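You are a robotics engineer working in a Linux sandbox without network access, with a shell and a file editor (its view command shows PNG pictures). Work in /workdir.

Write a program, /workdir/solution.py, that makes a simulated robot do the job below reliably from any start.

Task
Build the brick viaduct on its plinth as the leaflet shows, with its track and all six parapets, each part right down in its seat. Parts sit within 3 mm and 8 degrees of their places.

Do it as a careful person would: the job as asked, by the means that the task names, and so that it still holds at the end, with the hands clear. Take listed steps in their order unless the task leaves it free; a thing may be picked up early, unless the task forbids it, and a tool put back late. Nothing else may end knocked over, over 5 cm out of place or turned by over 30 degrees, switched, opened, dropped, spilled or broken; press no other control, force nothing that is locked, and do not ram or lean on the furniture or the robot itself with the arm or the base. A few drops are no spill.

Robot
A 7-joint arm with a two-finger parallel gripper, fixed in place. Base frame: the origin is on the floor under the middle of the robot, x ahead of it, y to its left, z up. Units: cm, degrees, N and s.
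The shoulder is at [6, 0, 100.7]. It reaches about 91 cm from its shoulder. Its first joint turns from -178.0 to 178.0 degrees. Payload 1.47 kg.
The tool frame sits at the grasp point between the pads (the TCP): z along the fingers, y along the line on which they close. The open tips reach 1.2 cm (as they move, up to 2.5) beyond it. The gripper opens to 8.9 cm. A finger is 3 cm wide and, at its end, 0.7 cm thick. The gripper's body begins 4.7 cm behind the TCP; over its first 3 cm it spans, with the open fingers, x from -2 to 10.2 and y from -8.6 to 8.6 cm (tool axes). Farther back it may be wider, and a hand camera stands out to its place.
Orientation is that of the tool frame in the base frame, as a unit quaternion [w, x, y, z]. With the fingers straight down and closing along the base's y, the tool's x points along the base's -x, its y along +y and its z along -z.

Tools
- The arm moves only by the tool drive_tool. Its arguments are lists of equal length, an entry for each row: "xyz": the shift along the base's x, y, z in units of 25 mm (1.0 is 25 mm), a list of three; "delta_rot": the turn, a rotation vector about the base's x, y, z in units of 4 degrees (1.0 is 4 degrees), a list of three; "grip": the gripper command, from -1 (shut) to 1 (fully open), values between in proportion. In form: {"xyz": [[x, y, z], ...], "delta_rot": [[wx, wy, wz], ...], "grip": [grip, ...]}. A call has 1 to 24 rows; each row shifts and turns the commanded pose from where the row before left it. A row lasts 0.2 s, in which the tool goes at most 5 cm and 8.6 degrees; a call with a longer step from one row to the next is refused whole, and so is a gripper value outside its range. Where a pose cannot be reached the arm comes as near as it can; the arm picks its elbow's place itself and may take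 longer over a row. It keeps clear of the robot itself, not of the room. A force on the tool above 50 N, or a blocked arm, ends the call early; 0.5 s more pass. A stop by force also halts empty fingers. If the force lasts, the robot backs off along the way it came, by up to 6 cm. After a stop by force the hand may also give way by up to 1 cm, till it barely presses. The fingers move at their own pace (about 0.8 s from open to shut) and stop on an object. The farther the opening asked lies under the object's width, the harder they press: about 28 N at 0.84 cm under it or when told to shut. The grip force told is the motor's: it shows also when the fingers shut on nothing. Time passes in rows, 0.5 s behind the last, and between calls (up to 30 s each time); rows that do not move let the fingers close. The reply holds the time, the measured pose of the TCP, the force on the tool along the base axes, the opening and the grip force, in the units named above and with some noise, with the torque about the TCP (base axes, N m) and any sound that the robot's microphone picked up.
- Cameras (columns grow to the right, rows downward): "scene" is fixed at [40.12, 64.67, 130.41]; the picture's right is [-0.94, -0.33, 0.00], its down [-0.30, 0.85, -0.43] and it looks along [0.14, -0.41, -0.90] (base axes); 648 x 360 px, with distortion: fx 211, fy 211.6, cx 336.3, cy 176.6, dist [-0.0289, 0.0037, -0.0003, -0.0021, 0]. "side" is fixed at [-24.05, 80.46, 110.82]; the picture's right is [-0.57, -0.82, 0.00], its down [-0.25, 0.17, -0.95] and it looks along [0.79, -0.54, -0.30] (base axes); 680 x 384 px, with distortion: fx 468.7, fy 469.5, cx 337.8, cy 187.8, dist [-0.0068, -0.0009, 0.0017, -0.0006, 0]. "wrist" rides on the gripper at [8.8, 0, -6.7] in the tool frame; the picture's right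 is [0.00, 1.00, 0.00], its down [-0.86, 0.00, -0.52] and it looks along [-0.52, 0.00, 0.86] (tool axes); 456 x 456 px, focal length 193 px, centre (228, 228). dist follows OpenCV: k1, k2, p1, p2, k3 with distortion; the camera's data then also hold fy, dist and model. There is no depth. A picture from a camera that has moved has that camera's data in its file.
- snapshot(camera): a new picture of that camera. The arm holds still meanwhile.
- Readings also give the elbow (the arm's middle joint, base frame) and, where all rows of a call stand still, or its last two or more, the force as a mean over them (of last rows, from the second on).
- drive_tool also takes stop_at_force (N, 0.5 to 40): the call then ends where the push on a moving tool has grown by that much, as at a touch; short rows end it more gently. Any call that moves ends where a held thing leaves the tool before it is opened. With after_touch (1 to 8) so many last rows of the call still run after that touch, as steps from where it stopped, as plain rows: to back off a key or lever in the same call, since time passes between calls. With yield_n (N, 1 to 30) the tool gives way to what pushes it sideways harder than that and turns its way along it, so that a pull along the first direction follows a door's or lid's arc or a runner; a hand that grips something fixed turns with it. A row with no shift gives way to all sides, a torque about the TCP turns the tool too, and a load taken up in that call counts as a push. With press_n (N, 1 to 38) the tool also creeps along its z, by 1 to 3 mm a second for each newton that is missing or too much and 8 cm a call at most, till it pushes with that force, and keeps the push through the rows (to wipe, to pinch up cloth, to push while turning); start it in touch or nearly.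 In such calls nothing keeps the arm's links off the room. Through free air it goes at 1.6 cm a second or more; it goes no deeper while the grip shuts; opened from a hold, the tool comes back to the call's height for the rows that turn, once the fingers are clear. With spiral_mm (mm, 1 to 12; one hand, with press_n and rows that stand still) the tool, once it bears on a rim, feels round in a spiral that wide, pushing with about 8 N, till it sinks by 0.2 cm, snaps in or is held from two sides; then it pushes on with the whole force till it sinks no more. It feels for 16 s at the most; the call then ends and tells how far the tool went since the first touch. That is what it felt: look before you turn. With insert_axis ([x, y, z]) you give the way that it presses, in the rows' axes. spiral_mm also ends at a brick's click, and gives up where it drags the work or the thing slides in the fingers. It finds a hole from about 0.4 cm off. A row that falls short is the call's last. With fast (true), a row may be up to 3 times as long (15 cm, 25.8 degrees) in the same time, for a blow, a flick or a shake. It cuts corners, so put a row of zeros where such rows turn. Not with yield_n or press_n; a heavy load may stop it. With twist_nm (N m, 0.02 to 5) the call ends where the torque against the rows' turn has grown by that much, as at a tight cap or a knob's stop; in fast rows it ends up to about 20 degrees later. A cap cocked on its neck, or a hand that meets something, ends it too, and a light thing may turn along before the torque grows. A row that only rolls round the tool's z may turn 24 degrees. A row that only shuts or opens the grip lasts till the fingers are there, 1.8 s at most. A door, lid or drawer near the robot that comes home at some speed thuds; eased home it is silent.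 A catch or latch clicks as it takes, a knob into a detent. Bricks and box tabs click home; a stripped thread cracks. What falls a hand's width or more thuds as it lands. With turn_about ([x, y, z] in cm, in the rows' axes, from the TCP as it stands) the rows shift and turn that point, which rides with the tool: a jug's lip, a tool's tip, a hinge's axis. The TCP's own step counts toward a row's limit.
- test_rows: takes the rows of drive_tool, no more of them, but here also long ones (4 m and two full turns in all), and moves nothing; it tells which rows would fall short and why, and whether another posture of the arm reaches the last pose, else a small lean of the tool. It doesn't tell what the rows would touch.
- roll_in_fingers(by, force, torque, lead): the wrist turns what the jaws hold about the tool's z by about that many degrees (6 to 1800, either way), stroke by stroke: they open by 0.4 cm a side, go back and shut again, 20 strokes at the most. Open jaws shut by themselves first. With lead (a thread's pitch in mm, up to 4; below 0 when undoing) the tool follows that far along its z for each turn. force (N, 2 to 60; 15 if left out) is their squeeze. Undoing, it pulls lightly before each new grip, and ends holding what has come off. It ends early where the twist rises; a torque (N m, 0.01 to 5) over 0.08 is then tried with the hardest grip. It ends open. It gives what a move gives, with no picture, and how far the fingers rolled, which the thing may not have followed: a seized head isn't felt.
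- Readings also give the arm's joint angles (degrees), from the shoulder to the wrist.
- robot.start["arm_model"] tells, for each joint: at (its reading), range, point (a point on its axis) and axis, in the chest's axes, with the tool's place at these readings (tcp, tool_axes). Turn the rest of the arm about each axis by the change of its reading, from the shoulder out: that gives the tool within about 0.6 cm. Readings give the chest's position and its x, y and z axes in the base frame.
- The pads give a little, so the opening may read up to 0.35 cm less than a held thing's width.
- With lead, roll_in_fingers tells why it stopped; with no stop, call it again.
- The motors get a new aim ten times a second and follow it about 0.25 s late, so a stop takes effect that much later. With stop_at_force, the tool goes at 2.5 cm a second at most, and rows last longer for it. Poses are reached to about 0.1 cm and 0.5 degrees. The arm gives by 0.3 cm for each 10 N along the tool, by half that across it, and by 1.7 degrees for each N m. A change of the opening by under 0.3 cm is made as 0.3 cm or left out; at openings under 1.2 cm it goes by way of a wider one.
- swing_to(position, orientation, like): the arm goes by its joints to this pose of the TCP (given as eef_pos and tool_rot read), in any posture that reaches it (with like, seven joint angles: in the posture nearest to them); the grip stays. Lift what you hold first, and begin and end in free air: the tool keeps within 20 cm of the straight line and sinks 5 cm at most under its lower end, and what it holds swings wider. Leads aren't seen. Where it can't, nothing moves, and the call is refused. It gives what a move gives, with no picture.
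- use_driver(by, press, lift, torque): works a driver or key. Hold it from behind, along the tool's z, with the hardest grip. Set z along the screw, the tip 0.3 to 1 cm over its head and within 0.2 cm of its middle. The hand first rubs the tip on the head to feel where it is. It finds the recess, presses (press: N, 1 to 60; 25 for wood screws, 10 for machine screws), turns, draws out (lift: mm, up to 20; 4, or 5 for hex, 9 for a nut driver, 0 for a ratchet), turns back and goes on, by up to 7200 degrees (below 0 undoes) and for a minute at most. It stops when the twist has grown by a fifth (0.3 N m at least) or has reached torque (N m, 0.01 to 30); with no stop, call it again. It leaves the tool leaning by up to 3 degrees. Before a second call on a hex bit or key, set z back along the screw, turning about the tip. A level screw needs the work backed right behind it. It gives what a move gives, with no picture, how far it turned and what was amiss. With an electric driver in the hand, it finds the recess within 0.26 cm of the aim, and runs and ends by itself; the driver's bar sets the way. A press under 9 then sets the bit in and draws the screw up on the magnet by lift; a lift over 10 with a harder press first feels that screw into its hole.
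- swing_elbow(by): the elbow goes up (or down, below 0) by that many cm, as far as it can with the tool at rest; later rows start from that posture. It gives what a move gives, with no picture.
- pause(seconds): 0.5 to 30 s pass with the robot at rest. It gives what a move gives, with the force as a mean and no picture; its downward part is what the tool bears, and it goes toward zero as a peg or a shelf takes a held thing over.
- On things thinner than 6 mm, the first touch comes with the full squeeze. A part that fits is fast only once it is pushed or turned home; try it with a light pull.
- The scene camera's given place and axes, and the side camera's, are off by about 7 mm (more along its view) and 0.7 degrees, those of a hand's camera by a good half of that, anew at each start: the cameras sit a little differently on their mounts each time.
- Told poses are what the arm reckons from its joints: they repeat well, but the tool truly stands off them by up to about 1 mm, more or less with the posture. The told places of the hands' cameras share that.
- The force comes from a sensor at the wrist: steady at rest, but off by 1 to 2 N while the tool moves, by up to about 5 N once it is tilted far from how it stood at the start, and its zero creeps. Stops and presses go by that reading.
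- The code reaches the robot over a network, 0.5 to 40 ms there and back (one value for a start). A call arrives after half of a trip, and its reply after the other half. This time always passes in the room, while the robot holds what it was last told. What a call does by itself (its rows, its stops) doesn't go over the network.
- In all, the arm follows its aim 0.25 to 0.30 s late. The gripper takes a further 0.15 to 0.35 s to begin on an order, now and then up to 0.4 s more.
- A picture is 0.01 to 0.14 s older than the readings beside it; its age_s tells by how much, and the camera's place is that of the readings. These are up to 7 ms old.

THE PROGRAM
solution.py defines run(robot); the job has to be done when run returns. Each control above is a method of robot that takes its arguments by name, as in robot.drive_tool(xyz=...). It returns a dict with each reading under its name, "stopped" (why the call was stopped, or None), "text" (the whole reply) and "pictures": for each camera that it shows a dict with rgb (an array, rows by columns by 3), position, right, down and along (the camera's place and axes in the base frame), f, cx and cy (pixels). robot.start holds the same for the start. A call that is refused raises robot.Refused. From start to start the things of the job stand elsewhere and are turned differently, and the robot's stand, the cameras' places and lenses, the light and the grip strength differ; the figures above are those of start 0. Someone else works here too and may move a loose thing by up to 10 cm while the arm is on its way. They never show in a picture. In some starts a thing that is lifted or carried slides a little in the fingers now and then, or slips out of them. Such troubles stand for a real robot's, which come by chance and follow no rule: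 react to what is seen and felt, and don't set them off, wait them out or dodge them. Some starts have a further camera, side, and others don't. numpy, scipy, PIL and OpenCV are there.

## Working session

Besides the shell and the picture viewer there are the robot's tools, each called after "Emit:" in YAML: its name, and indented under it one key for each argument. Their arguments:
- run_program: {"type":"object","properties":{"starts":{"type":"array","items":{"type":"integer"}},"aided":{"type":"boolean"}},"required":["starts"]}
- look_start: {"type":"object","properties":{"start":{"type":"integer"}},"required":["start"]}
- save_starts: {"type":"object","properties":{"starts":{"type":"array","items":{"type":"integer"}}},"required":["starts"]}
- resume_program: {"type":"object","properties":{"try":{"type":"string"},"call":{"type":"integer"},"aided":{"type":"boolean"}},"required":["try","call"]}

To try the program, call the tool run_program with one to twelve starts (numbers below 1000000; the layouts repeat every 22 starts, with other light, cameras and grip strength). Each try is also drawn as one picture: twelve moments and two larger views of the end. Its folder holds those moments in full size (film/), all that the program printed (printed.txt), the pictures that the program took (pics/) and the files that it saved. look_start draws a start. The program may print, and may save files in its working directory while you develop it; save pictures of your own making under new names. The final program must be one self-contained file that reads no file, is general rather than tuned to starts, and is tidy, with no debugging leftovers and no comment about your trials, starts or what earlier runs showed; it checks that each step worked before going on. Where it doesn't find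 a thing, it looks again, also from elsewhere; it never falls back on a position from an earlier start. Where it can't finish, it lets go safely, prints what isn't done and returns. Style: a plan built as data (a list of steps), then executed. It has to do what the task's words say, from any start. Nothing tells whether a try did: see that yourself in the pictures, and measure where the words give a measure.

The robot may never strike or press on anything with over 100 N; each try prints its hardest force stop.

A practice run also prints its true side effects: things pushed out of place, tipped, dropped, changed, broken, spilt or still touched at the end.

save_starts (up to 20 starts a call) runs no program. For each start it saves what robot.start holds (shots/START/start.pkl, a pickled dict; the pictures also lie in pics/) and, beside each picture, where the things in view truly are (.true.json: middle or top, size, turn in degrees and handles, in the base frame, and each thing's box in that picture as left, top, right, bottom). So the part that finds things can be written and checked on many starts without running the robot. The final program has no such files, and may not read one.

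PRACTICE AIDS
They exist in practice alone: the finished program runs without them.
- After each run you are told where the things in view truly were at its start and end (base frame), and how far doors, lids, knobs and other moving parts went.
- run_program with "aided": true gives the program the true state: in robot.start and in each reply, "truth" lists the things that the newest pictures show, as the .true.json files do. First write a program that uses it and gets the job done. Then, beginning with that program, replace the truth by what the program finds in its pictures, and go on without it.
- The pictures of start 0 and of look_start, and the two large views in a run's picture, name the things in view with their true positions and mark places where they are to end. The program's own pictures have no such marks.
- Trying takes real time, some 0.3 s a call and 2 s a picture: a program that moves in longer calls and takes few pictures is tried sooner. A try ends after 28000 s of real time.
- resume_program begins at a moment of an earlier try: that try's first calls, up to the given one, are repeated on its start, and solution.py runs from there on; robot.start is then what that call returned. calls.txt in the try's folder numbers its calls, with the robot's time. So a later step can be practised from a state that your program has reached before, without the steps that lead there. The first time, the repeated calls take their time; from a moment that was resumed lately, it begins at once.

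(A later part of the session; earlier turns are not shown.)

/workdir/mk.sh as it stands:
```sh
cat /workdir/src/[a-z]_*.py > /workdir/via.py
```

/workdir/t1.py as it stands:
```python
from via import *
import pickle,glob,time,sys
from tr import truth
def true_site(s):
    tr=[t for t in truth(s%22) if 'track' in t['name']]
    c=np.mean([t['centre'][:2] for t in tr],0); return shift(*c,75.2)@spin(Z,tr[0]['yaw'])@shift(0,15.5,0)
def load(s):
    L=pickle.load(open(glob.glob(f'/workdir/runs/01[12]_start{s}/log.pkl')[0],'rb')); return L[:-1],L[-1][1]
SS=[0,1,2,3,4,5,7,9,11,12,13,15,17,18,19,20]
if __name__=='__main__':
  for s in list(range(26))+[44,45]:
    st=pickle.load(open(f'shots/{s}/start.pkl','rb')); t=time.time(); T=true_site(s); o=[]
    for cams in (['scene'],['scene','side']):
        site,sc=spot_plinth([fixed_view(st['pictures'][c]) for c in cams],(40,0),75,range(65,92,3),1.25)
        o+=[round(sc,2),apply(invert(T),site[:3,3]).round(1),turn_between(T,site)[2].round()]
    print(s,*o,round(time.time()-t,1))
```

```bash
cd /workdir; cat src/h_plan.py; cat t11.py
```

```text
# ------------------------------------------------------------------------------ choosing a grasp

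Grasp = namedtuple("Grasp", "pose width square cost")
Transfer = namedtuple("Transfer", "body grasp opening goal seats cost")
STAND_OFF = 4.0
WIDEST = 7.5


def turns_to_upright(kind, up):
    return _turns_to_upright(kind, tuple(up))


@functools.cache
def _turns_to_upright(kind, up):
    """How many quarter turns in the fingers bring a part upright when that axis of it points up."""
    closable = np.eye(3)[SHAPES[kind].size < WIDEST]
    reached, turns = [np.array(up)], 0
    while not any(direction[2] > 0.9 for direction in reached):
        reached = [sign * np.cross(axis, direction) for direction in reached for axis in closable for sign in (1, -1)
                   if abs(axis @ direction) < 0.1]
        turns += 1
    return turns


def up_axis(body, leave_out=None):
    """The part's own axis, with its sign, that points up the most."""
    up = body.pose[2, :3] * (np.arange(3) != leave_out)
    return np.sign(up) * (np.abs(up) == np.abs(up).max())


def pad_contact(shape, tool):
    """Where the pads of a tool at this pose in the part's frame meet it: ends along y, area and middle."""
    points, _, _, area = shape.fine_skin
    x, y, z = apply(invert(tool), points).T
    under = (np.abs(x) < 1.3) & (z < 0) & (z > -2.8)
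    if under.sum() < 10:
        return 0.0, 0.0, 0.0, shape.middle
    low, high = y[under].min(), y[under].max()
    sides = under & (y < low + 0.06), under & (y > high - 0.06)
    return low, high, area * min(side.sum() for side in sides), sum(points[side].mean(0) for side in sides) / 2


def grasps_along(shape, axis, up, approach, closing, offsets):
    """Grasps across one axis, over the face that looks along up, at several places and depths."""
    across = np.eye(3)[axis]
    along, sideways = np.cross(across, up), np.cross(closing, approach)
    height, length = shape.size @ np.abs(up), shape.size @ np.abs(along)
    skew = np.degrees(np.arccos(min(abs(closing @ across), 1)))
    deepest = height - min(0.2, 0.25 * height)
    depths = {min(depth, deepest) for depth in ((0.65, 0.85, 1.1, 1.5) if height < 3 else (1.4, 2.2, 3.2, 4.2))}
    for offset, depth in itertools.product(offsets, sorted(depths)):
        tip = shape.middle + up * (height / 2 - depth + 1.5 * abs(sideways @ up))
        tip += along * (offset * length + (approach @ along) * min(1.2, depth / 2))
        tool = frame(np.column_stack([sideways, closing, approach]), tip)
        low, high, area, middle = pad_contact(shape, tool)
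        if area > 0.25 if skew < 1 else np.ptp(pad_contact(shape, tool @ shift(0, 0, -0.15))[:2]) > 0.95 * shape.size[axis]:
            tool = tool @ shift(0, (low + high) / 2, -tip_reach(min(high - low, OPEN)))
            cost = 0.35 * abs((middle - shape.middle) @ along) + 0.7 * (axis != 1)
            cost += 0.8 / depth + (0.7 / np.sqrt(area) if skew < 1 else 1 + (skew / 18) ** 2)
            yield from (Grasp(tool @ spin(Z, side), high - low, skew < 1, cost) for side in (0, 180))


def grasps_of(body, outward=None):
    """Ways to hold a part, as tool poses in its frame.

    Square grasps lie flat on two faces. Given the way out from the robot, skew ones are added,
    which keep the tool upright or lean it outward whichever way the part lies.
    """
    grasps = []
    for axis in np.flatnonzero(body.shape.size < WIDEST):
        across = np.eye(3)[axis]
        for quarter, tilt in itertools.product(range(0, 360, 90), (0, 10, -10, 20, -20, 32, -32, 44, -44)):
            up = apply(spin(across, quarter), np.roll(across, 1)).round()
            approach = apply(spin(across, tilt), -up)
            if abs(body.pose[2, axis]) < 0.72 and body.pose[2, :3] @ approach < -0.3:
                grasps += grasps_along(body.shape, axis, up, approach, across, (0, 0.18, -0.18, 0.33, -0.33))
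        for tilt, roll in itertools.product((0, 15, 25, 35, 45) if outward is not None else (), range(0, 180, 12)):
            turn = (invert(body.pose) @ spin(np.cross(outward, Z), tilt) @ spin(Z, roll) @ spin(X, 180))[:3, :3]
            if 0.66 < abs(turn[axis, 1]) < 0.995:
                grasps += grasps_along(body.shape, axis, up_axis(body, axis), turn[:, 2], turn[:, 1], (0, 0.25, -0.25))
    return grasps


def slant_cost(tool):
    return (tilt_of(-tool[:3, 2]) / 35) ** 2


class Planner:
    """Chooses how to take a part and where to put it: in its seat if it can, else nearer to that."""

    def __init__(self, world):
        self.world, self.arm = world, world.hand.arm
        self.failed = []

    def reach_cost(self, tool, obstacles, lift):
        """The cost of a pose and of the ways to it and from it, or None."""
        angles = self.arm.solve(tool)
        if angles is None or any(self.arm.solve(pose, angles) is None
                                 for pose in (tool @ shift(0, 0, -STAND_OFF), shift(0, 0, lift) @ tool)):
            return None
        return self.arm.strain(angles) if clearance(self.arm.forearm(angles), obstacles) > 1 else None

    def room(self, tool, width, obstacles, sides):
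        """The widest of the openings that leaves the hand room on its way in, and a cost for tightness."""
        way = [tool @ shift(0, 0, -back) for back in (0, STAND_OFF / 2, STAND_OFF)]
        way = np.array(way + [shift(0, 0, rise) @ pose for pose in (way[0], way[-1]) for rise in (3, 7)])
        for side in sides:
            opening = max(width + 2 * side, 1.3)
            gap = clearance(solids(hand_boxes(opening, width), way), obstacles, 0.5)
            if gap > 0.1 and opening < OPEN:
                return opening, 1.5 * (0.5 - gap) + 0.8 * (sides[0] - side)
        return None, None

    def picks(self, body, grasps, extra_cost):
        """The grasps that can be had on the part as it lies, cheapest first, with opening and cost."""
        obstacles, own = self.world.obstacles(without=body), body.solids()
        costs = [grasp.cost + slant_cost(body.pose @ grasp.pose) + extra_cost(grasp) for grasp in grasps]
        for index in np.argsort(costs):
            if np.isinf(costs[index]):
                return
            grasp = grasps[index]
            tool = body.pose @ grasp.pose
            opening, tightness = self.room(tool, grasp.width, obstacles, (0.9, 0.6, 0.35))
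            if opening is None or clearance(solids(hand_boxes(grasp.width + 0.4), tool), own) < 0.1:
                continue
            if (strain := self.reach_cost(tool, obstacles, 5)) is not None:
                again = sum(np.abs(tool - pose).max() < 0.6 for pose in self.failed)
                yield grasp, opening, costs[index], tightness + strain + 1.5 * again

    def to_seat(self, body, seat, proud):
        """The best transfer of a part into its seat, where it may be let go that much proud."""
        obstacles, best = self.world.obstacles(without=body), None
        goals = [way.pose for way in body.at(seat).ways_round()]

        def at_seat(grasp):
            tool = seat @ grasp.pose
            return slant_cost(tool) if grasp.square and tilt_of(-tool[:3, 2]) < 40 else np.inf

        for grasp, opening, base, extra in self.picks(body, grasps_of(body), at_seat):
            if best and base > best.cost:
                break
            for goal in goals:
                tool = shift(0, 0, proud) @ goal @ grasp.pose
                release, tightness = self.room(tool, grasp.width, obstacles, (0.4,))
                if release and (strain := self.reach_cost(tool, obstacles, 7)) is not None:
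                    roll = np.linalg.norm(turn_between(body.pose, goal)) / 400
                    if not best or base + extra + tightness + strain + roll < best.cost:
                        best = Transfer(body, grasp, opening, goal, True, base + extra + tightness + strain + roll)
        return best

    def free_spots(self, body, count=4):
        """Roomy places on the board at a handy reach."""
        obstacles, spots = self.world.obstacles(without=body)[len(SURROUNDINGS):], []
        for x, y in itertools.product(range(-36, 37, 3), np.arange(-14.5, 6, 2.5)):
            place = self.world.site @ shift(x, y, 0)
            gaps = [clearance(solids(np.array([[(-0.1, -0.1, low), (0.1, 0.1, 15)]]), place), obstacles, enough)
                    for low, enough in ((0.1, 8), (3, 14))]
            if gaps[0] > 3:
                reach = np.linalg.norm((place[:3, 3] - self.arm.points[0])[:2])
                spots.append((abs(reach - 52) / 4 - sum(gaps) + np.linalg.norm(place[:3, 3] - body.middle) / 40, place))
        chosen = []
        for _, place in sorted(spots, key=lambda spot: spot[0]):
            if len(chosen) < count and all(np.linalg.norm((place - other)[:3, 3]) > 7 for other in chosen):
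                chosen.append(place)
        return chosen

    def rests(self, body, grasp):
        """The ways to stand a part held so, cheapest first; one that is not nearer to upright is dear."""
        now = turns_to_upright(body.kind, up_axis(body))
        ways = [(9 * (now > 0) + 1.5, frame(body.pose[:3, :3]))]
        for up in np.vstack([np.eye(3), -np.eye(3)]):
            if turns_to_upright(body.kind, up) < max(now, 1) and up @ grasp.pose[:3, 2] < -0.25:
                ways.append((0, aligning(up, Z)))
        return sorted(((cost + 0.6 * slant_cost(turn @ grasp.pose), turn) for cost, turn in ways), key=lambda way: way[0])

    def place_for(self, body, grasp, spots=None, limit=np.inf):
        """The cost and the pose of the best place on the board for a part held so, or None."""
        obstacles, best = self.world.obstacles(without=body), None
        for (base, turn), (rank, spot), yaw in itertools.product(
                self.rests(body, grasp), enumerate(spots or self.free_spots(body)), range(0, 360, 45)):
            if base + 0.3 * rank > (best[0] if best else limit):
                continue
            stood = body.at(spot @ spin(Z, yaw) @ turn @ shift(-body.shape.middle))
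            stood = stood.at(shift(0, 0, spot[2, 3] - stood.bottom) @ stood.pose)
            tool = stood.pose @ grasp.pose
            release, tightness = self.room(tool, grasp.width, obstacles, (0.6,))
            if not release or clearance(stood.hull(), obstacles[len(SURROUNDINGS):]) < 1.5:
                continue
            if (strain := self.reach_cost(tool, obstacles, 4)) is not None:
                cost = base + 0.3 * rank + tightness + strain + 0.5 * abs(self.bearing(tool) @ tool[:3, 1])
                if cost < (best[0] if best else limit):
                    best = cost, stood.pose
        return best

    def to_board(self, body):
        """The best transfer to a free place on the board."""
        spots, best = self.free_spots(body), None
        picks = self.picks(body, grasps_of(body, self.bearing(body.pose)), lambda grasp: self.rests(body, grasp)[0][0])
        for grasp, opening, base, extra in itertools.islice(picks, 30):
            if best and base > best.cost - 0.5:
                break
            taking = base + extra - self.rests(body, grasp)[0][0]
            if place := self.place_for(body, grasp, spots, best.cost - taking if best else np.inf):
                best = Transfer(body, grasp, opening, place[1], False, taking + place[0])
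        return best

    def elbow_room(self, body, obstacles):
        """How much free ground a part would have round it if it lay flat where it is, up to 4 cm."""
        site = self.world.site
        x, y, _ = apply(invert(site) @ body.pose, box_corners(body.shape.hull)).T
        on_board = (np.abs(x) < BOARD_X[1]) & (y > BOARD_Y[0]) & (y < BOARD_Y[1])
        if on_board.any() != on_board.all() or y.min() < BOARD_Y[0] - 1 or np.abs(x).max() > 52:
            return -np.inf
        flat = levelled(body, site[2, 3] - BOARD_THICKNESS * (not on_board.all()))
        return clearance(flat.hull(), np.delete(obstacles, [0, 1] if on_board.all() else [1], 0), 4) - (not on_board.all())

    def pushers(self, body):
        """Poses of the shut hand with its lowest point on the part's middle, upright ones first."""
        tips = box_corners(finger_boxes(0)[:2]).reshape(-1, 3)
        length = body.pose[:3, (body.shape.size * (1 - body.pose[2, :3] ** 2)).argmax()]
        top = np.r_[body.middle[:2], 2 * body.middle[2] - body.bottom]
        for tilt, roll in itertools.product((0, 20, 35), (0, 180, 90, 270)):
            turn = (spin(np.cross(self.bearing(body.pose), Z), tilt)
                    @ spin(Z, roll + np.degrees(np.arctan2(length[1], length[0]))) @ spin(X, 180))
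            points = apply(turn, tips)
            yield shift(top - points[points[:, 2] < points[:, 2].min() + 0.2].mean(0)) @ turn

    def to_drag(self, body):
        """A pose of the shut hand on a hemmed-in part and a move that slides it clear, or None."""
        obstacles, options = self.world.obstacles(without=body), []

        def free(move):
            return clearance(body.at(shift(move + 0.2 * Z) @ body.pose).hull(), obstacles, 0.0)

        for heading in range(0, 360, 15):
            direction = apply(spin(Z, heading), self.world.site[:3, 0])
            for distance in np.arange(1.5, 30, 1.5):
                if free(distance * direction) < free(0 * Z) - 0.05:
                    break
                moved = body.at(shift(distance * direction) @ body.pose)
                far = max(np.linalg.norm((moved.middle - self.arm.points[0])[:2]) - 62, 0)
                options.append((0.06 * distance + 0.1 * far - self.elbow_room(moved, obstacles) + 0.3 * RANDOM.random(),
                                distance * direction))
        for cost, move in sorted(options, key=lambda option: option[0])[:40]:
            for tool in self.pushers(body) if np.isfinite(cost) else ():
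                way = between(tool, shift(move) @ tool, 2.0)
                if (clearance(solids(hand_boxes(0), way + [shift(0, 0, 3) @ tool]), obstacles) > 0.05
                        and all(self.reach_cost(pose, obstacles, 4) is not None for pose in (way[0], way[-1]))):
                    return tool, move
        return None

    def easiest(self, kind, seat, proud):
        """The loose part of that kind to take next."""
        def effort(body):
            direct = self.to_seat(body, seat, proud)
            return direct.cost if direct else 20 + np.linalg.norm(body.middle - self.arm.points[0])
        return min((body for body in self.world.loose if body.kind == kind), key=effort)

    def bearing(self, pose):
        return unit((pose[:3, 3] - self.arm.points[0]) * (1, 1, 0))

    def choose(self, body, seat, proud):
        """Straight into the seat, unless a stop on the board makes for a much better hold."""
        direct = self.to_seat(body, seat, proud)
        if direct and direct.cost < 6:
            return direct
        staged = self.to_board(body)
        return staged if staged and (not direct or staged.cost + 4 < direct.cost) else direct


from t4 import *
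import os
KINDS=['abutment']*2+['pier']*2+['arch']*3+['deck']*3+['track']*2+['parapet']*6
class R: pass
def world(s):
    V,site=views(s); r=R(); r.start=load(s)[1]; h=Hand(r); w=World(h,PLAN); w.site=site; w.surveyed=True
    f=f'm/found{s}.pkl'
    if not os.path.exists(f):
        w.palette=palette_of(site,V); t=time.time(); w.review(V,AREA); print('found',len(w.loose),round(time.time()-t)); pickle.dump([(b.kind,b.pose) for b in w.loose],open(f,'wb'))
    w.loose=[part(k,p) for k,p in pickle.load(open(f,'rb'))]
    return w
SEATS=[('abutment',-14.5,0,1.4,0),('abutment',14.5,0,1.4,180),('pier',-4.5,0,1.4,0),('pier',4.5,0,1.4,0)]+[('arch',x,0,7.55,0) for x in(-9,0,9)]+[('deck',x,0,11.95,0) for x in(-9,0,9)]+[('track',x,0,12.9,0) for x in(-6.8,6.8)]+[('parapet',x,y,12.75,0) for y in(2.3,-2.3) for x in(-9,0,9)]
if __name__=='__main__':
  for s in (map(int,sys.argv[1].split(',')) if sys.argv[1]!='all' else SS):
    w=world(s); P=Planner(w); o=[]; t0=time.time()
    for i,(k,x,y,z,a) in enumerate(SEATS):
        seat=w.site@shift(x,y,z)@spin(Z,a); c=[b for b in w.loose if b.kind==k]
        if not c: o.append('NONE'); continue
        pl=[(P.choose(b,seat,.25*(k=='track')),b) for b in c]; t,b=min(pl,key=lambda a:a[0].cost+5*(not a[0].seats) if a[0] else 99)
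        n='%s(%.0f,%.0f)'%(k[:3],*apply(invert(w.site),b.middle)[:2]); txt=''
        for _ in range(5):
            if not t:
                d=P.to_drag(b)
                if d is None: txt+=' FAIL'; break
                w.loose.remove(b); b=b.at(shift(d[1])@b.pose); x=apply(invert(w.site),b.middle); b=levelled(b,w.site[2,3]-1.2*(abs(x[0])>43)); w.loose.append(b); txt+=' drag%s t%d'%((d[1]@w.site[:3,:3])[:2].round(1),tilt_of(-d[0][:3,2])); t=P.choose(b,seat,.25*(k=='track')); continue
            tool=b.pose@t.grasp.pose
            if t.cost>3 or not t.seats or len(sys.argv)>2: txt+=' [%.1f w%.1f o%.1f t%d>%d%s]'%(t.cost,t.grasp.width,t.opening,tilt_of(-tool[:3,2]),tilt_of(-(t.goal@t.grasp.pose)[:3,2]),'' if t.grasp.square else ' rough')+(' z%.2f'%(apply(t.grasp.pose,Z*tip_reach(t.grasp.width))[2]) if len(sys.argv)>2 else '')
            if t.seats: break
            w.loose.remove(b); b=b.at(t.goal); b=levelled(b,w.site[2,3]); w.loose.append(b); txt+='>(%.0f,%.0f)'%tuple(apply(invert(w.site),b.middle)[:2]); t=P.choose(b,seat,.25*(k=='track'))
        w.loose.remove(b); w.seated[i]=b.at(seat)
        if txt: o.append(n+txt)
    print(s,round(time.time()-t0),'s',' | '.join(o))
```

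```bash
cd /workdir; cat src/i_build.py
```

```text
# ------------------------------------------------------------------------------------ the plan

Step = namedtuple("Step", "name kind place rests_on beside")
SPANS = {"left": -9.0, "middle": 0.0, "right": 9.0}
LEGS = ["left abutment", "left pier", "right pier", "right abutment"]

PLAN = [
    Step("left abutment", "abutment", shift(-14.5, 0, 1.4), [], []),
    Step("right abutment", "abutment", shift(14.5, 0, 1.4) @ spin(Z, 180), [], []),
    Step("left pier", "pier", shift(-4.5, 0, 1.4), [], []),
    Step("right pier", "pier", shift(4.5, 0, 1.4), [], []),
    *(Step(f"{span} arch", "arch", shift(x, 0, 7.55), LEGS[i:i + 2], []) for i, (span, x) in enumerate(SPANS.items())),
    Step("middle deck", "deck", shift(0, 0, 11.95), ["middle arch"], []),
    Step("left deck", "deck", shift(-9.04, 0, 11.95), ["left arch"], ["middle deck"]),
    Step("right deck", "deck", shift(9.04, 0, 11.95), ["right arch"], ["middle deck"]),
    Step("left track", "track", shift(-6.8, 0, 12.9), ["left deck", "middle deck"], []),
    Step("right track", "track", shift(6.8, 0, 12.9), ["right deck", "middle deck"], ["left track"]),
    *(Step(f"{side} {span} parapet", "parapet", shift(x, y, 12.75), [f"{span} deck"], [])
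      for side, y in (("far", 2.3), ("near", -2.3)) for span, x in SPANS.items()),
]
PLACES = {step.name: step.place for step in PLAN}

# Per kind: the height over its seat from which it is lined up, how proud the fingers may have to let it go,
# how high it stands on the seat's rim, the height above which it has landed on a neighbour's end instead,
# and where along it it is pressed home.
Fit = namedtuple("Fit", "hover proud rim end_stop presses")
FITS = {
    "abutment": Fit(1.8, 0, 0.65, None, (-0.5,)),
    "pier": Fit(1.8, 0, 0.65, None, (0,)),
    "arch": Fit(6.2, 0, 0.6, None, (0,)),
    "deck": Fit(2.0, 0, 0.4, 0.6, (0,)),
    "track": Fit(2.0, 0.25, 0.27, 0.45, (-4.5, 4.5)),
    "parapet": Fit(2.4, 0, 0.38, 0.8, (-2.6, 2.6)),
}
PROBES = (0, 0, 0.13, -0.13, 0.26, -0.26)
DOWN = 0.15
TRIES_PER_STEP = 10


# --------------------------------------------------------------------------------- doing the job

class Builder:
    def __init__(self, robot):
        self.hand = Hand(robot)
        self.world = World(self.hand, PLAN)
        self.planner = Planner(self.world)
        self.stands_proud = False

    def seat_of(self, step, view=None):
        """Where the step's part belongs, going by its neighbours, as seen in this view if one is given."""
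        world, seats = self.world, []
        guides = [(world.seated[name], PLACES[name]) for name in step.rests_on + step.beside if name in world.seated]
        for guide, place in guides or [(Body(PLINTH, world.site), np.eye(4))]:
            if view:
                others = [body for body in world.fixed() + [self.hand.load] if body.distance(guide) > 1e-6]
                guide = fit_edges(guide, [view], others, (0.1, 0.1, 0.005, 0.02, 0.02, 0.4), radii=(2.5, 2, 1.5))[0]
            seats += [pose @ invert(place) @ step.place for pose in (guide.pose, guide.pose @ spin(Z, 180))
                      if pose[:3, 0] @ (world.site @ place)[:3, 0] > 0]
        seat = world.site @ step.place
        move = np.mean([(other - seat)[:3, 3] for other in seats], 0) * (1, 1, 0)
        return shift(move) @ seat @ spin(Z, np.mean([turn_between(seat, other)[2] for other in seats]))

    def check_hold(self, view, skew=False):
        """Finds how the held part sits in the fingers: it may have slid down or swivelled between the pads."""
        hand, world = self.hand, self.world
        load, axes = hand.held.at(view.tool @ hand.held.pose), view.tool[:3, :3]
        known = world.fixed() + world.loose
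        evidence = Evidence([view], world.site, world.palette, known, grounded=False)
        pads, down = apply(view.tool, 2 * Z), axes[2, 1] * axes[:, 1] - Z
        poses = np.array([shift(drop * down) @ about(pads, spin(axes[:, 1], swivel)) @ load.pose
                          for drop in np.arange(0, 2.5, 0.15) for swivel in range(-12, 13, 3)])
        starts = [(load, (0.12, 0.06, 0.05, 0.3, 0.5, 0.4), 0.1)]
        starts += [(load.at(pose), (0.1, 0.06, 0.12, 0.3, 1.5, 0.4), 0)
                   for pose in poses[np.argsort(-evidence.score(load, poses))[:3]]]
        starts += [(start, (0.5, 0.2, 0.5, 6, 8, 6), 0.07)
                   for start in ([load, evidence.search(load, reach=0.5, rounds=9)] if skew else [])]
        fits = []
        for start, slack, bonus in starts:
            seen, support = fit_edges(start, [view], known, slack, axes, (2.5, 2, 1.5, 1.5))
            fits.append((support + bonus + 0.3 * evidence.quality(seen)[0], support, seen))
        _, support, seen = max(fits, key=lambda fit: fit[0])
        if DEBUG: DEBUG('hold', hand.held, load.at(invert(view.tool) @ seen.pose), [round(f[0],2) for f in fits]+[support])
        if support > 0.4:
            hand.held = seen.at(invert(view.tool) @ seen.pose)

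    def sight(self, body):
        """A last look at a part from where the hand is about to go down on it."""
        view = self.hand.look(self.world.mount)
        others = self.world.fixed() + [other for other in self.world.loose if other is not body]
        seen, support = fit_edges(body, [view], others, (0.15, 0.15, 0.02, 0.3, 0.3, 1), radii=(3, 2, 1.5))
        if DEBUG: DEBUG('sight', body, seen, support)
        if support < 0.4 and len(view.edges_of(body, others)[0]) > 25:
            raise Setback(f"a {body.kind} is not where it was", body)
        return seen if support > 0.5 else body

    def take(self, transfer):
        hand, world, grasp = self.hand, self.world, transfer.grasp
        self.planner.failed.append(transfer.body.pose @ grasp.pose)
        hand.grip(transfer.opening)
        hand.travel(transfer.body.pose @ grasp.pose @ shift(0, 0, -STAND_OFF), world.obstacles())
        body = self.sight(transfer.body)
        tool = body.pose @ grasp.pose
        hand.centre_on(tool @ shift(0, 0, -STAND_OFF))
        end, thin = hand.aim @ shift(0, 0, STAND_OFF), body.middle[2] - body.bottom < 0.5
        if hand.drive(shift(0, 0, 0.4 * thin) @ end, step=0.4, touch=5):
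            if np.linalg.norm((hand.pose - tool)[:3, 3]) > 0.3:
                raise Setback(f"the fingers met something on the way to a {body.kind}", transfer.body)
            hand.drive(hand.aim @ shift(0, 0, -0.12))
        elif thin:
            body = self.gauge(body, end, world.obstacles(without=transfer.body))
        least = grasp.width if grasp.square else body.shape.size[np.abs(grasp.pose[:3, 1]).argmax()]
        hand.grip(least - 1.3)
        width = hand.reading["width"]
        if not max(least - 0.45, 0.25) < width < grasp.width + 0.3 or hand.reading["grip_force"] < 8:
            raise Setback(f"the fingers missed a {body.kind}", transfer.body)
        held = invert(hand.pose) @ body.pose
        if grasp.square or width < least + 0.03:
            closing = held[:3, np.abs(held[1, :3]).argmax()]
            held = about(apply(held, body.shape.middle), aligning(closing * np.sign(closing[1]), Y)) @ held
            held[1, 3] -= np.mean(pad_contact(body.shape, invert(held) @ shift(0, 0, tip_reach(width)))[:2])
        world.loose.remove(transfer.body)
        hand.held = body.at(held)
        if hand.nudge(0, 0, 1.5, step=0.4, touch=20):
            world.loose.append(self.let_go(0.4))
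            raise Setback(f"a {body.kind} does not come free", world.loose[-1])
        self.planner.failed.pop()

    def gauge(self, body, tool, obstacles):
        """Brings the open fingers to a thin part at a height that is taken from the ground beside it."""
        hand, rise = self.hand, 0.0
        if clearance(hand.solids(shift(0, 0, -1.2) @ tool), obstacles) < 0:
            rise = hand.feel(obstacles)
            if DEBUG: DEBUG('gauge', round(rise, 2))
        rise = rise if abs(rise) < 0.4 else 0.0
        hand.drive(shift(0, 0, rise) @ tool, step=0.4)
        return body.at(shift(0, 0, rise) @ body.pose)

    def let_go(self, side):
        """Opens a little and draws back; returns the part where it was left."""
        hand = self.hand
        body = hand.load
        hand.grip(max(hand.reading["width"] + 0.1 + 2 * side, 1.3))
        hand.drive(hand.aim @ shift(0, 0, -STAND_OFF), step=1.0)
        return body

    def stand(self, skew=False):
        """Stands the held part on a free place of the board, and looks how it has come to rest."""
        hand, world = self.hand, self.world
        hand.drive(*(pose for pose, _ in hand.arm.rise(hand.aim, hand.angles, hand.aim[2, 3] + 2)))
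        self.check_hold(hand.look(world.mount), skew)
        place = self.planner.place_for(hand.load, Grasp(invert(hand.held.pose), hand.reading["width"], True, 0))
        if place is None:
            raise Setback("there is no place to put the part down")
        goal = place[1]
        hand.travel(shift(0, 0, 3) @ goal @ invert(hand.held.pose), world.obstacles())
        self.check_hold(hand.look(world.mount))
        hand.drive(shift(0, 0, 2.5) @ goal @ invert(hand.held.pose), step=0.4, touch=3)
        rise = hand.feel(world.obstacles(), beyond=1.0)
        if DEBUG: DEBUG('stand', hand.load, round(rise, 2))
        body = self.let_go(0.6)
        world.loose.append(levelled(body, world.site[2, 3]))
        world.inspect(world.loose[-1])

    def insert(self, step, goal):
        """Lines the held part up over its seat and lowers it, feeling round if it lands on the rim."""
        hand, world, fit = self.hand, self.world, FITS[step.kind]
        flip = spin(Z, 180 * (goal[:3, 0] @ self.seat_of(step)[:3, 0] < 0))
        hand.travel(shift(0, 0, fit.hover) @ goal @ invert(hand.held.pose), world.obstacles())
        misses = np.zeros(2, int)
        while misses.max() < len(PROBES):
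            view = hand.look(world.mount)
            self.check_hold(view)
            seat = self.seat_of(step, view)
            tool = seat @ shift(*np.take(PROBES, misses), 0) @ flip @ invert(hand.held.pose)
            hover = shift(0, 0, fit.hover) @ tool
            if np.linalg.norm(turn_between(hand.aim, tool)) > 15 or clearance(hand.solids(hover), world.obstacles()) < -0.3:
                break
            hand.centre_on(hover)
            gap = hand.sink_to(tool[2, 3])
            if DEBUG: DEBUG('insert', step, misses.tolist(), gap, '', seat)
            if gap < 0.6 * fit.rim:
                return self.let_go(0.4)
            along = gap > fit.end_stop if fit.end_stop else misses[0] < misses[1]
            misses[0 if along else 1] += 1
            hand.nudge(0, 0, hover[2, 3] - hand.aim[2, 3], step=1.0)
        raise Setback(f"the {step.name} does not go into its seat", part(step.kind, goal))

    def touch_top(self, body, along, obstacles):
        """Presses on a part with the shut fingers, which stay there; tells how much higher it is than thought."""
        hand = self.hand
        top = apply(body.pose, body.shape.hull[1] * Z + along * X)
        lengthwise = body.pose[:3, 0] * (1, 1, 0) * np.sign(body.pose[:3, 0] @ hand.aim[:3, 0])
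        above = shift(top + (1.3 + tip_reach(0)) * Z) @ frame(np.column_stack(
            [unit(lengthwise), np.cross(-Z, unit(lengthwise)), -Z]))
        if np.linalg.norm(turn_between(hand.aim, above)) < 45 and np.linalg.norm((above - hand.aim)[:3, 3]) < 10:
            hand.drive(shift(0, 0, max(above[2, 3] - hand.aim[2, 3], 0)) @ hand.aim, above, step=2.0)
        else:
            hand.travel(above, obstacles)
        hand.grip(0)
        return hand.feel(obstacles)

    def press(self, body, along, obstacles):
        """Presses a part down and, if it stands a little proud, rubs it to and fro till it sinks in."""
        hand = self.hand
        rise = self.touch_top(body, along, obstacles)
        if DOWN < rise < 0.9:
            if DEBUG: DEBUG('rub', round(rise, 2))
            rubs = [(0, 0), (0, 0.3), (0, -0.3), (0, 0), (0.3, 0), (-0.3, 0), (0, 0)]
            hand.drive(*(hand.aim @ shift(*rub, 0.12) for rub in rubs), step=0.15)
            hand.nudge(0, 0, 0.6)
            rise = hand.feel(obstacles)
        return rise

    def verify(self, step, body):
        """Looks at a part in its seat and presses it home; it counts as seated if it is right down."""
        hand, world = self.hand, self.world
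        body = levelled(body, (world.site @ step.place)[2, 3])
        body, support = fit_edges(body, [hand.look(world.mount)], world.fixed(), (0.1, 0.1, 0.005, 0.02, 0.02, 0.5),
                                  radii=(2.5, 2, 1.5))
        obstacles = np.concatenate([world.obstacles(), body.solids()])
        rises = [self.press(body, along, obstacles) for along in FITS[step.kind].presses]
        hand.nudge(0, 0, 3)
        if DEBUG: DEBUG('judge', step, body, support, rises)
        if np.abs(rises).max() > DOWN:
            world.loose.append(body.at(shift(0, 0, max(np.mean(rises), 0)) @ body.pose))
            self.stands_proud = True
            raise Setback(f"the {step.name} is not down in its seat", world.loose[-1])
        world.seated[step.name] = body

    def drag(self, body):
        """Slides a part that cannot be grasped where it lies to where it has more room."""
        hand, world = self.hand, self.world
        if (plan := self.planner.to_drag(body)) is None:
            raise Setback(f"a {body.kind} can be neither grasped nor pushed", body)
        tool, move = plan
        if DEBUG: DEBUG('drag', body, (move @ world.site[:3, :3]).round(1), round(tilt_of(-tool[:3, 2])))
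        hand.grip(0)
        hand.travel(shift(0, 0, 3) @ tool, world.obstacles())
        if np.isfinite(hand.feel(world.obstacles(), beyond=1.0)):
            hand.nudge(0, 0, -0.15)
            start = hand.aim
            hand.nudge(move, step=0.5, touch=15)
            world.loose.remove(body)
            body = body.at(shift((hand.aim - start)[:3, 3]) @ body.pose)
            world.loose.append(body)
        hand.nudge(0, 0, 4)
        world.inspect(body)

    def shift_part(self, body, transfer):
        """Takes a part to a free place, by the transfer if there is one."""
        if transfer is None:
            self.drag(body)
        else:
            self.take(transfer)
            self.stand(skew=not transfer.grasp.square)

    def advance(self, step, attempt):
        """Moves one part: into the step's seat, or else to where that is easier."""
        world, planner, proud = self.world, self.planner, FITS[step.kind].proud
        seat = part(step.kind, self.seat_of(step))
        above = seat.at(shift(0, 0, 0.5) @ seat.pose).hull()
        in_the_way = [body for body in world.loose if clearance(body.solids(), above) < 0]
        if not in_the_way and not any(body.kind == step.kind for body in world.loose):
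            raise Setback(f"no {step.kind} is in sight")
        body = in_the_way[0] if in_the_way else planner.easiest(step.kind, seat.pose, proud)
        pressed, self.stands_proud = self.stands_proud, False
        if body.kind == step.kind and not pressed and min(map(body.distance, seat.ways_round())) < 0.9:
            world.loose.remove(body)
            self.verify(step, body)
            return
        if body.pose[2, 2] < 0.9999 and body not in world.fresh and not (body := world.inspect(body, 50 * attempt)):
            return
        transfer = planner.choose(body, seat.pose, proud) if body.kind == step.kind else planner.to_board(body)
        if DEBUG: DEBUG('plan', step, body, transfer)
        if transfer and transfer.seats:
            self.take(transfer)
            self.verify(step, self.insert(step, transfer.goal))
        else:
            self.shift_part(body, transfer)

    def recover(self, setback, attempt):
        """Frees the hand, and looks for whatever has gone astray."""
        hand = self.hand
        if hand.held is not None:
            self.stand()
        else:
            hand.grip(max(hand.reading["width"] + 1.2 * (hand.reading["grip_force"] > 5), hand.order))
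            hand.drive(hand.aim @ shift(0, 0, -STAND_OFF), step=1.0)
        if setback.body is not None:
            self.world.inspect(setback.body, 50 * attempt)
        if self.world.missing():
            self.world.survey(turn=25 * attempt)

    def do(self, step):
        for attempt in range(TRIES_PER_STEP):
            try:
                self.advance(step, attempt)
            except Setback as setback:
                print(f"{step.name}: {setback}")
                try:
                    self.recover(setback, attempt)
                except Setback as second:
                    print(f"{step.name}: {second}")
            if step.name in self.world.seated:
                return


def run(robot):
    builder = Builder(robot)
    builder.world.explore()
    for step in PLAN:
        if step.name in [other.name for other in builder.world.open_steps()]:
            builder.do(step)
    print("not done:", [step.name for step in PLAN if step.name not in builder.world.seated])
```

```bash
cd /workdir; pkill -f t11.py; sh mk.sh; cat dg.sh; cat rr.py; cat t4.py; ls m | head -50; ls runs
```

```text
#!/bin/sh
# compact diag: dg.sh runprefix [from]
for d in /workdir/runs/$1*; do echo "== $d"; awk -v f=${2:-0} '$1>=f' $d/diag.txt | grep -v "confirm" | grep -v "hold \[-\?0.0[0-9]*, -\?0.0[0-9]*, -\?0.0[0-9]*\] \[-\?0\.[0-9], -\?0\.[0-9], -\?0\.[0-9]\]" | grep -v "sight \[.*\] 0\.[5-9]" | sed 's/, /,/g; s/  */ /g' | cut -c1-140; done
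"""read a recorded run: python rr.py run a b   prints calls; import for load()"""
import sys,pickle,glob,numpy as np,cv2
def load(run):
    d=glob.glob('/workdir/runs/%s*'%run)[0]; start,log=pickle.load(open(d+'/rec.pkl','rb')); return start,[None]+log
def pic(o):
    p=dict(o['pictures']['wrist']); p['rgb']=cv2.imdecode(p['rgb'],1); return p
def show(log,a,b):
    for i in range(a,b+1):
        n,k,o=log[i]
        if isinstance(o,str): print(i,n,'REFUSED',o[:80]); continue
        if n=='snapshot': print(i,n); continue
        s=''
        if n=='drive_tool': s='d%s n%d g%.2f %s'%(np.round(np.sum(k['xyz'],0)*2.5,2).tolist(),len(k['xyz']),(k['grip'][0]+1)/2*8.89,k.get('stop_at_force',''))
        print(i,n[:5],s,'t%.0f'%o['t'],o['eef_pos'],'w',o['width'],o['grip_force'],'F',o['wrist_force'],(o['stopped'] or '')[:30],o.get('sound',''))
def sheet(log,ids,out='v/m.png',crop=None,sc=1,cols=3):
    ims=[]
    for i in ids:
        while log[i][0]!='snapshot': i+=1
        im=pic(log[i][2])['rgb'][...,::-1]
        if crop: im=im[crop[1]:crop[3],crop[0]:crop[2]]
        im=cv2.resize(np.ascontiguousarray(im),None,fx=sc,fy=sc,interpolation=cv2.INTER_CUBIC); cv2.putText(im,str(i),(5,18),0,0.6,(0,255,255),2); ims.append(im)
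    while len(ims)%cols: ims.append(0*ims[0])
    cv2.imwrite(out,np.vstack([np.hstack(ims[i:i+cols]) for i in range(0,len(ims),cols)]))
if __name__=='__main__':
    start,log=load(sys.argv[1])
    for r in sys.argv[2:]: show(log,*map(int,r.split('-'))); print()
from t1 import *
C=pickle.load(open('cal.pkl','rb'))
KN={'viaduct abutment':'abutment','viaduct pier':'pier','viaduct arch':'arch','deck slab':'deck','viaduct track':'track','parapet wall':'parapet'}
def tparts(T,upright=True):
    out=[]
    for t in T:
        if t['name'] not in KN or (upright and t['tilt']>1): continue
        k=KN[t['name']]; out.append(part(k,shift(*t['centre'][:2],t['foot_top_z'][0])@spin(Z,t['yaw'])))
    return out
def views(s,names='A B cal'.split()):
    L,st=load(s); site,mount=C[s]; V=[]
    for l in L:
        if l[0] in names:
            v=wrist_view(l[2],l[3],mount); v.rgb=l[2]['rgb']; V.append(v)
    return V,site
def draw(v,bodies,sc=2,crop=None,others=()):
    im=cv2.resize(v.rgb[...,::-1],None,fx=sc,fy=sc,interpolation=cv2.INTER_CUBIC)
    for b in bodies:
        p,_,_=v.edges_of(b,[o for o in list(bodies)+list(others) if o is not b])
        for x,y in (v.project(apply(b.pose,p))[0]+.5)*sc-.5: cv2.circle(im,(int(x*8),int(y*8)),8,(0,255,255) if b.kind else (255,255,0),-1,cv2.LINE_AA,3)
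    if crop is not None:
        c=(v.project(crop[0])[0]*sc).astype(int); r=int(crop[1]*sc); im=cv2.copyMakeBorder(im,2000,2000,2000,2000,0)[c[1]-r+2000:c[1]+r+2000,c[0]-r+2000:c[0]+r+2000]
    return im
def show(ims,cols=3,name='v/m.png'):
    ims=list(ims)
    while len(ims)%cols: ims.append(ims[0]*0)
    cv2.imwrite(name,np.vstack([np.hstack(ims[i:i+cols]) for i in range(0,len(ims),cols)]))
if __name__=='__main__':
    s=int(sys.argv[1]); V,site=views(s); P=tparts(truth(s)); F=fixtures(site)
    Q=[]
    for b in P:
        q,su=fit_edges(b,V,[o for o in P if o is not b]+F); Q.append(q); d=invert(b.pose)@q.pose
        print(b.kind,d[:3,3].round(2),turn_between(np.eye(4),d).round(1),round(su,2))
    show([draw(V[i],Q+F,3,(apply(site,np.array([u,-3,4])),100)) for i,u in((2,30),(7,30),(8,30),(11,-30),(14,-30),(-1,-30))])
00calwr.png
01calwr.png
02calwr.png
03calwr.png
04calwr.png
05calwr.png
06calwr.png
07trackwr.png
08trackwr.png
09trackwr.png
10trackwr.png
11deckwr.png
12deckwr.png
13deckwr.png
14archwr.png
15archwr.png
16archwr.png
17parawr.png
18parawr.png
19parawr.png
20parawr.png
21parawr.png
22pierwr.png
23pierwr.png
24pierwr.png
25abutwr.png
26abutwr.png
27abutwr.png
28abutwr.png
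29handsc.png
30handsi.png
31handsc.png
32handsi.png
33handsc.png
34handsi.png
35handsc.png
36handsi.png
37handsc.png
38handsi.png
39handsc.png
40handsi.png
found1.pkl
found12.pkl
found13.pkl
found18.pkl
found19.pkl
found2.pkl
found20.pkl
found3.pkl
found4.pkl
002_start1
004_start0
005_start14
006_start14
007_start14
008_start14
009_start14
010_start14
011_start0
011_start1
011_start2
011_start3
012_start11
012_start12
012_start13
012_start15
012_start17
012_start18
012_start19
012_start20
012_start4
012_start5
012_start7
012_start9
013_start10
013_start8
014_start10
014_start14
014_start6
014_start8
015_start10
015_start14
015_start6
015_start8
```

Emit:
run_program:
  starts: [10,8,14,6]
  aided: true

```text
start 10: the program ran to its end; ended at 776 s after 520 calls; force stops 0; side effects: none; picture: runs/016_start10/film.png
truly, at the start (base frame, cm): viaduct abutment middle [32.0, 45.7, 81.6], turned -115.0 degrees; viaduct pier middle [26.2, 60.4, 80.6], turned -73.0 degrees; viaduct track middle [35.4, 26.9, 76.3], turned -45.0 degrees; viaduct abutment middle [39.5, 53.9, 81.6], turned 100.0 degrees; viaduct pier middle [33.1, 58.7, 80.6], turned 50.0 degrees; viaduct track middle [47.4, 14.8, 76.3], turned -45.0 degrees; viaduct arch middle [75.0, 18.4, 77.6], turned -45.0 degrees; deck slab middle [11.5, 46.5, 75.8], turned -153.0 degrees; parapet wall middle [58.4, 1.7, 76.4], turned -45.0 degrees; parapet wall middle [66.8, -6.6, 76.4], turned -45.0 degrees; viaduct arch middle [81.3, 3.5, 77.6], turned 64.0 degrees; deck slab middle [20.9, 43.5, 75.8], turned 45.0 degrees; parapet wall middle [61.2, 4.5, 76.4], turned -45.0 degrees; parapet wall middle [74.7, -10.6, 74.8], turned 41.0 degrees; viaduct arch middle [73.2, 8.1, 77.6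], turned -45.0 degrees; deck slab middle [26.9, 37.5, 75.8], turned 45.0 degrees
truly, at the end (base frame, cm): viaduct abutment middle [42.0, 42.1, 83.0], turned -45.0 degrees; viaduct pier middle [49.2, 35.0, 82.0], turned -45.0 degrees; viaduct track middle [47.6, 36.7, 88.5], turned -45.0 degrees; viaduct abutment middle [62.6, 21.6, 83.0], turned 135.0 degrees; viaduct pier middle [55.5, 28.7, 82.0], turned 135.0 degrees; viaduct track middle [57.2, 27.0, 88.5], turned -45.0 degrees; viaduct arch middle [52.4, 31.8, 85.2], turned -45.0 degrees; deck slab middle [52.4, 31.8, 87.8], turned 135.0 degrees; parapet wall middle [60.4, 27.1, 88.8], turned -46.0 degrees; parapet wall middle [47.5, 39.9, 88.8], turned -45.0 degrees; viaduct arch middle [58.7, 25.5, 85.2], turned 135.0 degrees; deck slab middle [46.0, 38.3, 87.8], turned 135.0 degrees; parapet wall middle [54.1, 33.4, 88.8], turned -45.0 degrees; parapet wall middle [44.4, 36.7, 88.8], turned -45.0 degrees; viaduct arch middle [46.0, 38.2, 85.2], turned -45.0 degrees; deck slab middle [58.8, 25.5, 87.8], turned 135.0 degrees
not done: []
calls 520 sim 776 real 775 cpu 65

start 8: the program ran to its end; ended at 978 s after 647 calls; force stops 0; side effects: none; picture: runs/016_start8/film.png
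truly, at the start (base frame, cm): viaduct abutment middle [44.5, 6.1, 81.6], turned -96.0 degrees; viaduct pier middle [47.9, 15.3, 80.6], turned -89.0 degrees; viaduct track middle [34.0, -11.0, 76.3], turned -90.0 degrees; viaduct abutment middle [55.5, 12.3, 81.6], turned -15.0 degrees; viaduct pier middle [54.2, 4.5, 80.6], turned 120.0 degrees; viaduct track middle [34.0, -28.0, 76.3], turned -90.0 degrees; viaduct arch middle [56.0, -45.0, 77.6], turned -90.0 degrees; deck slab middle [33.7, 23.4, 75.8], turned 60.0 degrees; parapet wall middle [32.5, -45.1, 76.4], turned -90.0 degrees; parapet wall middle [32.9, -66.2, 74.8], turned -141.0 degrees; viaduct arch middle [50.5, -59.0, 77.6], turned -48.0 degrees; deck slab middle [31.4, 12.4, 75.8], turned 160.0 degrees; parapet wall middle [36.5, -45.1, 76.4], turned -90.0 degrees; parapet wall middle [44.0, -65.9, 74.8], turned -167.0 degrees; viaduct arch middle [47.6, -49.3, 77.6], turned -19.0 degrees; deck slab middle [35.5, 2.5, 75.8], turned 0.0 degrees
truly, at the end (base frame, cm): viaduct abutment middle [49.5, -5.0, 83.0], turned -90.0 degrees; viaduct pier middle [49.5, -15.0, 82.0], turned -90.0 degrees; viaduct track middle [49.5, -26.3, 88.5], turned -91.0 degrees; viaduct abutment middle [49.5, -33.9, 83.0], turned 90.0 degrees; viaduct pier middle [49.5, -24.0, 82.0], turned 90.0 degrees; viaduct track middle [49.6, -12.7, 88.5], turned -90.0 degrees; viaduct arch middle [49.6, -10.5, 85.2], turned -90.0 degrees; deck slab middle [49.6, -19.5, 87.8], turned 90.0 degrees; parapet wall middle [45.8, -34.9, 77.7], turned -91.0 degrees; parapet wall middle [51.7, -28.6, 88.8], turned -90.0 degrees; viaduct arch middle [49.5, -28.5, 85.2], turned -90.0 degrees; deck slab middle [49.4, -28.5, 87.8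], turned 89.0 degrees; parapet wall middle [51.8, -19.5, 88.8], turned -90.0 degrees; parapet wall middle [44.0, -65.9, 74.8], turned -167.0 degrees; viaduct arch middle [49.6, -19.5, 85.2], turned -90.0 degrees; deck slab middle [49.6, -10.4, 87.8], turned 90.0 degrees
right deck: a deck has left the fingers
right track: a track has left the fingers
far right parapet: a parapet has left the fingers
far right parapet: the far right parapet does not go into its seat
near middle parapet: a parapet can be neither grasped nor pushed
near middle parapet: a parapet can be neither grasped nor pushed
near middle parapet: a parapet can be neither grasped nor pushed
CAP
calls 647 sim 978 real 947 cpu 91

start 14: the program ran to its end; ended at 1300 s after 920 calls; force stops 0; side effects: none; picture: runs/016_start14/film.png
truly, at the start (base frame, cm): viaduct abutment middle [61.0, 39.0, 81.6], turned -90.0 degrees; viaduct pier middle [35.0, 37.3, 80.6], turned 92.0 degrees; viaduct track middle [39.0, 9.0, 76.3], turned -90.0 degrees; viaduct abutment middle [58.6, 32.8, 81.6], turned 2.0 degrees; viaduct pier middle [56.1, 23.5, 80.6], turned -41.0 degrees; viaduct track middle [39.0, -8.0, 76.3], turned -90.0 degrees; viaduct arch middle [61.0, -25.0, 77.6], turned -90.0 degrees; deck slab middle [43.5, 40.5, 75.8], turned 84.0 degrees; parapet wall middle [37.5, -25.1, 76.4], turned -90.0 degrees; parapet wall middle [37.5, -36.9, 76.4], turned -90.0 degrees; viaduct arch middle [61.0, -36.5, 77.6], turned -90.0 degrees; deck slab middle [40.5, 31.0, 75.8], turned 0.0 degrees; parapet wall middle [41.5, -25.1, 76.4], turned -90.0 degrees; parapet wall middle [41.5, -36.9, 76.4], turned -90.0 degrees; viaduct arch middle [52.8, -26.0, 77.6], turned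 130.0 degrees; deck slab middle [40.5, 22.5, 75.8], turned 0.0 degrees
truly, at the end (base frame, cm): viaduct abutment middle [54.5, 15.0, 83.0], turned -90.0 degrees; viaduct pier middle [54.5, 5.1, 82.0], turned 90.0 degrees; viaduct track middle [54.5, 7.2, 88.5], turned -91.0 degrees; viaduct abutment middle [54.5, -14.0, 83.0], turned 90.0 degrees; viaduct pier middle [54.5, -4.0, 82.0], turned -90.0 degrees; viaduct track middle [54.4, -6.3, 88.5], turned -90.0 degrees; viaduct arch middle [54.5, 0.4, 85.2], turned -90.0 degrees; deck slab middle [54.5, 0.4, 87.8], turned 90.0 degrees; parapet wall middle [52.2, 9.5, 88.8], turned -90.0 degrees; parapet wall middle [52.2, 0.4, 88.8], turned -91.0 degrees; viaduct arch middle [54.6, 9.6, 85.2], turned -90.0 degrees; deck slab middle [54.5, -8.6, 87.8], turned 90.0 degrees; parapet wall middle [56.7, -8.6, 88.8], turned -90.0 degrees; parapet wall middle [56.7, 0.4, 88.8], turned -90.0 degrees; viaduct arch middle [54.5, -8.6, 85.2], turned 90.0 degrees; deck slab middle [54.6, 9.5, 87.8], turned 89.0 degrees
left track: the left track does not go into its seat
right track: the right track does not go into its seat
right track: the right track does not go into its seat
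right track: the right track does not go into its seat
right track: a track is not where it was
CAP
calls 921 sim 1300 real 1237 cpu 77

start 6: the program ran to its end; ended at 997 s after 665 calls; force stops 0; side effects: none; picture: runs/016_start6/film.png
truly, at the start (base frame, cm): viaduct abutment middle [16.9, 52.4, 81.6], turned 138.0 degrees; viaduct pier middle [16.7, 68.2, 80.6], turned -12.0 degrees; viaduct track middle [28.3, 33.9, 76.3], turned -45.0 degrees; viaduct abutment middle [28.1, 62.4, 81.6], turned 31.0 degrees; viaduct pier middle [27.4, 51.5, 80.6], turned 104.0 degrees; viaduct track middle [40.3, 21.9, 76.3], turned -45.0 degrees; viaduct arch middle [67.9, 25.5, 77.6], turned -45.0 degrees; deck slab middle [6.3, 60.2, 75.8], turned 22.0 degrees; parapet wall middle [51.3, 8.8, 76.4], turned -45.0 degrees; parapet wall middle [59.7, 0.4, 76.4], turned -45.0 degrees; viaduct arch middle [79.8, 12.8, 77.6], turned 41.0 degrees; deck slab middle [9.3, 46.9, 75.8], turned 39.0 degrees; parapet wall middle [68.9, 10.1, 76.0], turned -142.0 degrees; parapet wall middle [66.3, 2.0, 76.0], turned -46.0 degrees; viaduct arch middle [61.6, 12.7, 77.6], turned -144.0 degrees; deck slab middle [19.8, 44.5, 75.8], turned 45.0 degrees
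truly, at the end (base frame, cm): viaduct abutment middle [55.5, 28.7, 83.0], turned 135.0 degrees; viaduct pier middle [42.1, 42.1, 82.0], turned -45.0 degrees; viaduct track middle [40.4, 43.7, 88.5], turned -44.0 degrees; viaduct abutment middle [35.0, 49.2, 83.0], turned -45.0 degrees; viaduct pier middle [48.5, 35.7, 82.0], turned 135.0 degrees; viaduct track middle [40.3, 21.9, 76.3], turned -45.0 degrees; viaduct arch middle [38.8, 45.3, 85.2], turned -45.0 degrees; deck slab middle [45.3, 38.9, 87.8], turned -45.0 degrees; parapet wall middle [40.4, 46.9, 88.8], turned -45.0 degrees; parapet wall middle [46.9, 40.6, 88.8], turned -45.0 degrees; viaduct arch middle [25.8, 66.2, 79.3], turned -91.0 degrees; deck slab middle [38.8, 45.3, 87.8], turned -44.0 degrees; parapet wall middle [37.3, 43.6, 88.8], turned 136.0 degrees; parapet wall middle [43.7, 37.3, 88.8], turned -45.0 degrees; viaduct arch middle [45.3, 38.9, 85.2], turned 135.0 degrees; deck slab middle [19.8, 44.5, 75.8], turned 45.0 degrees
right arch: a arch has left the fingers
near left parapet: the near left parapet is not down in its seat
not done: ['right arch', 'right deck', 'right track', 'far right parapet', 'near right parapet']
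calls 665 sim 997 real 938 cpu 74
```

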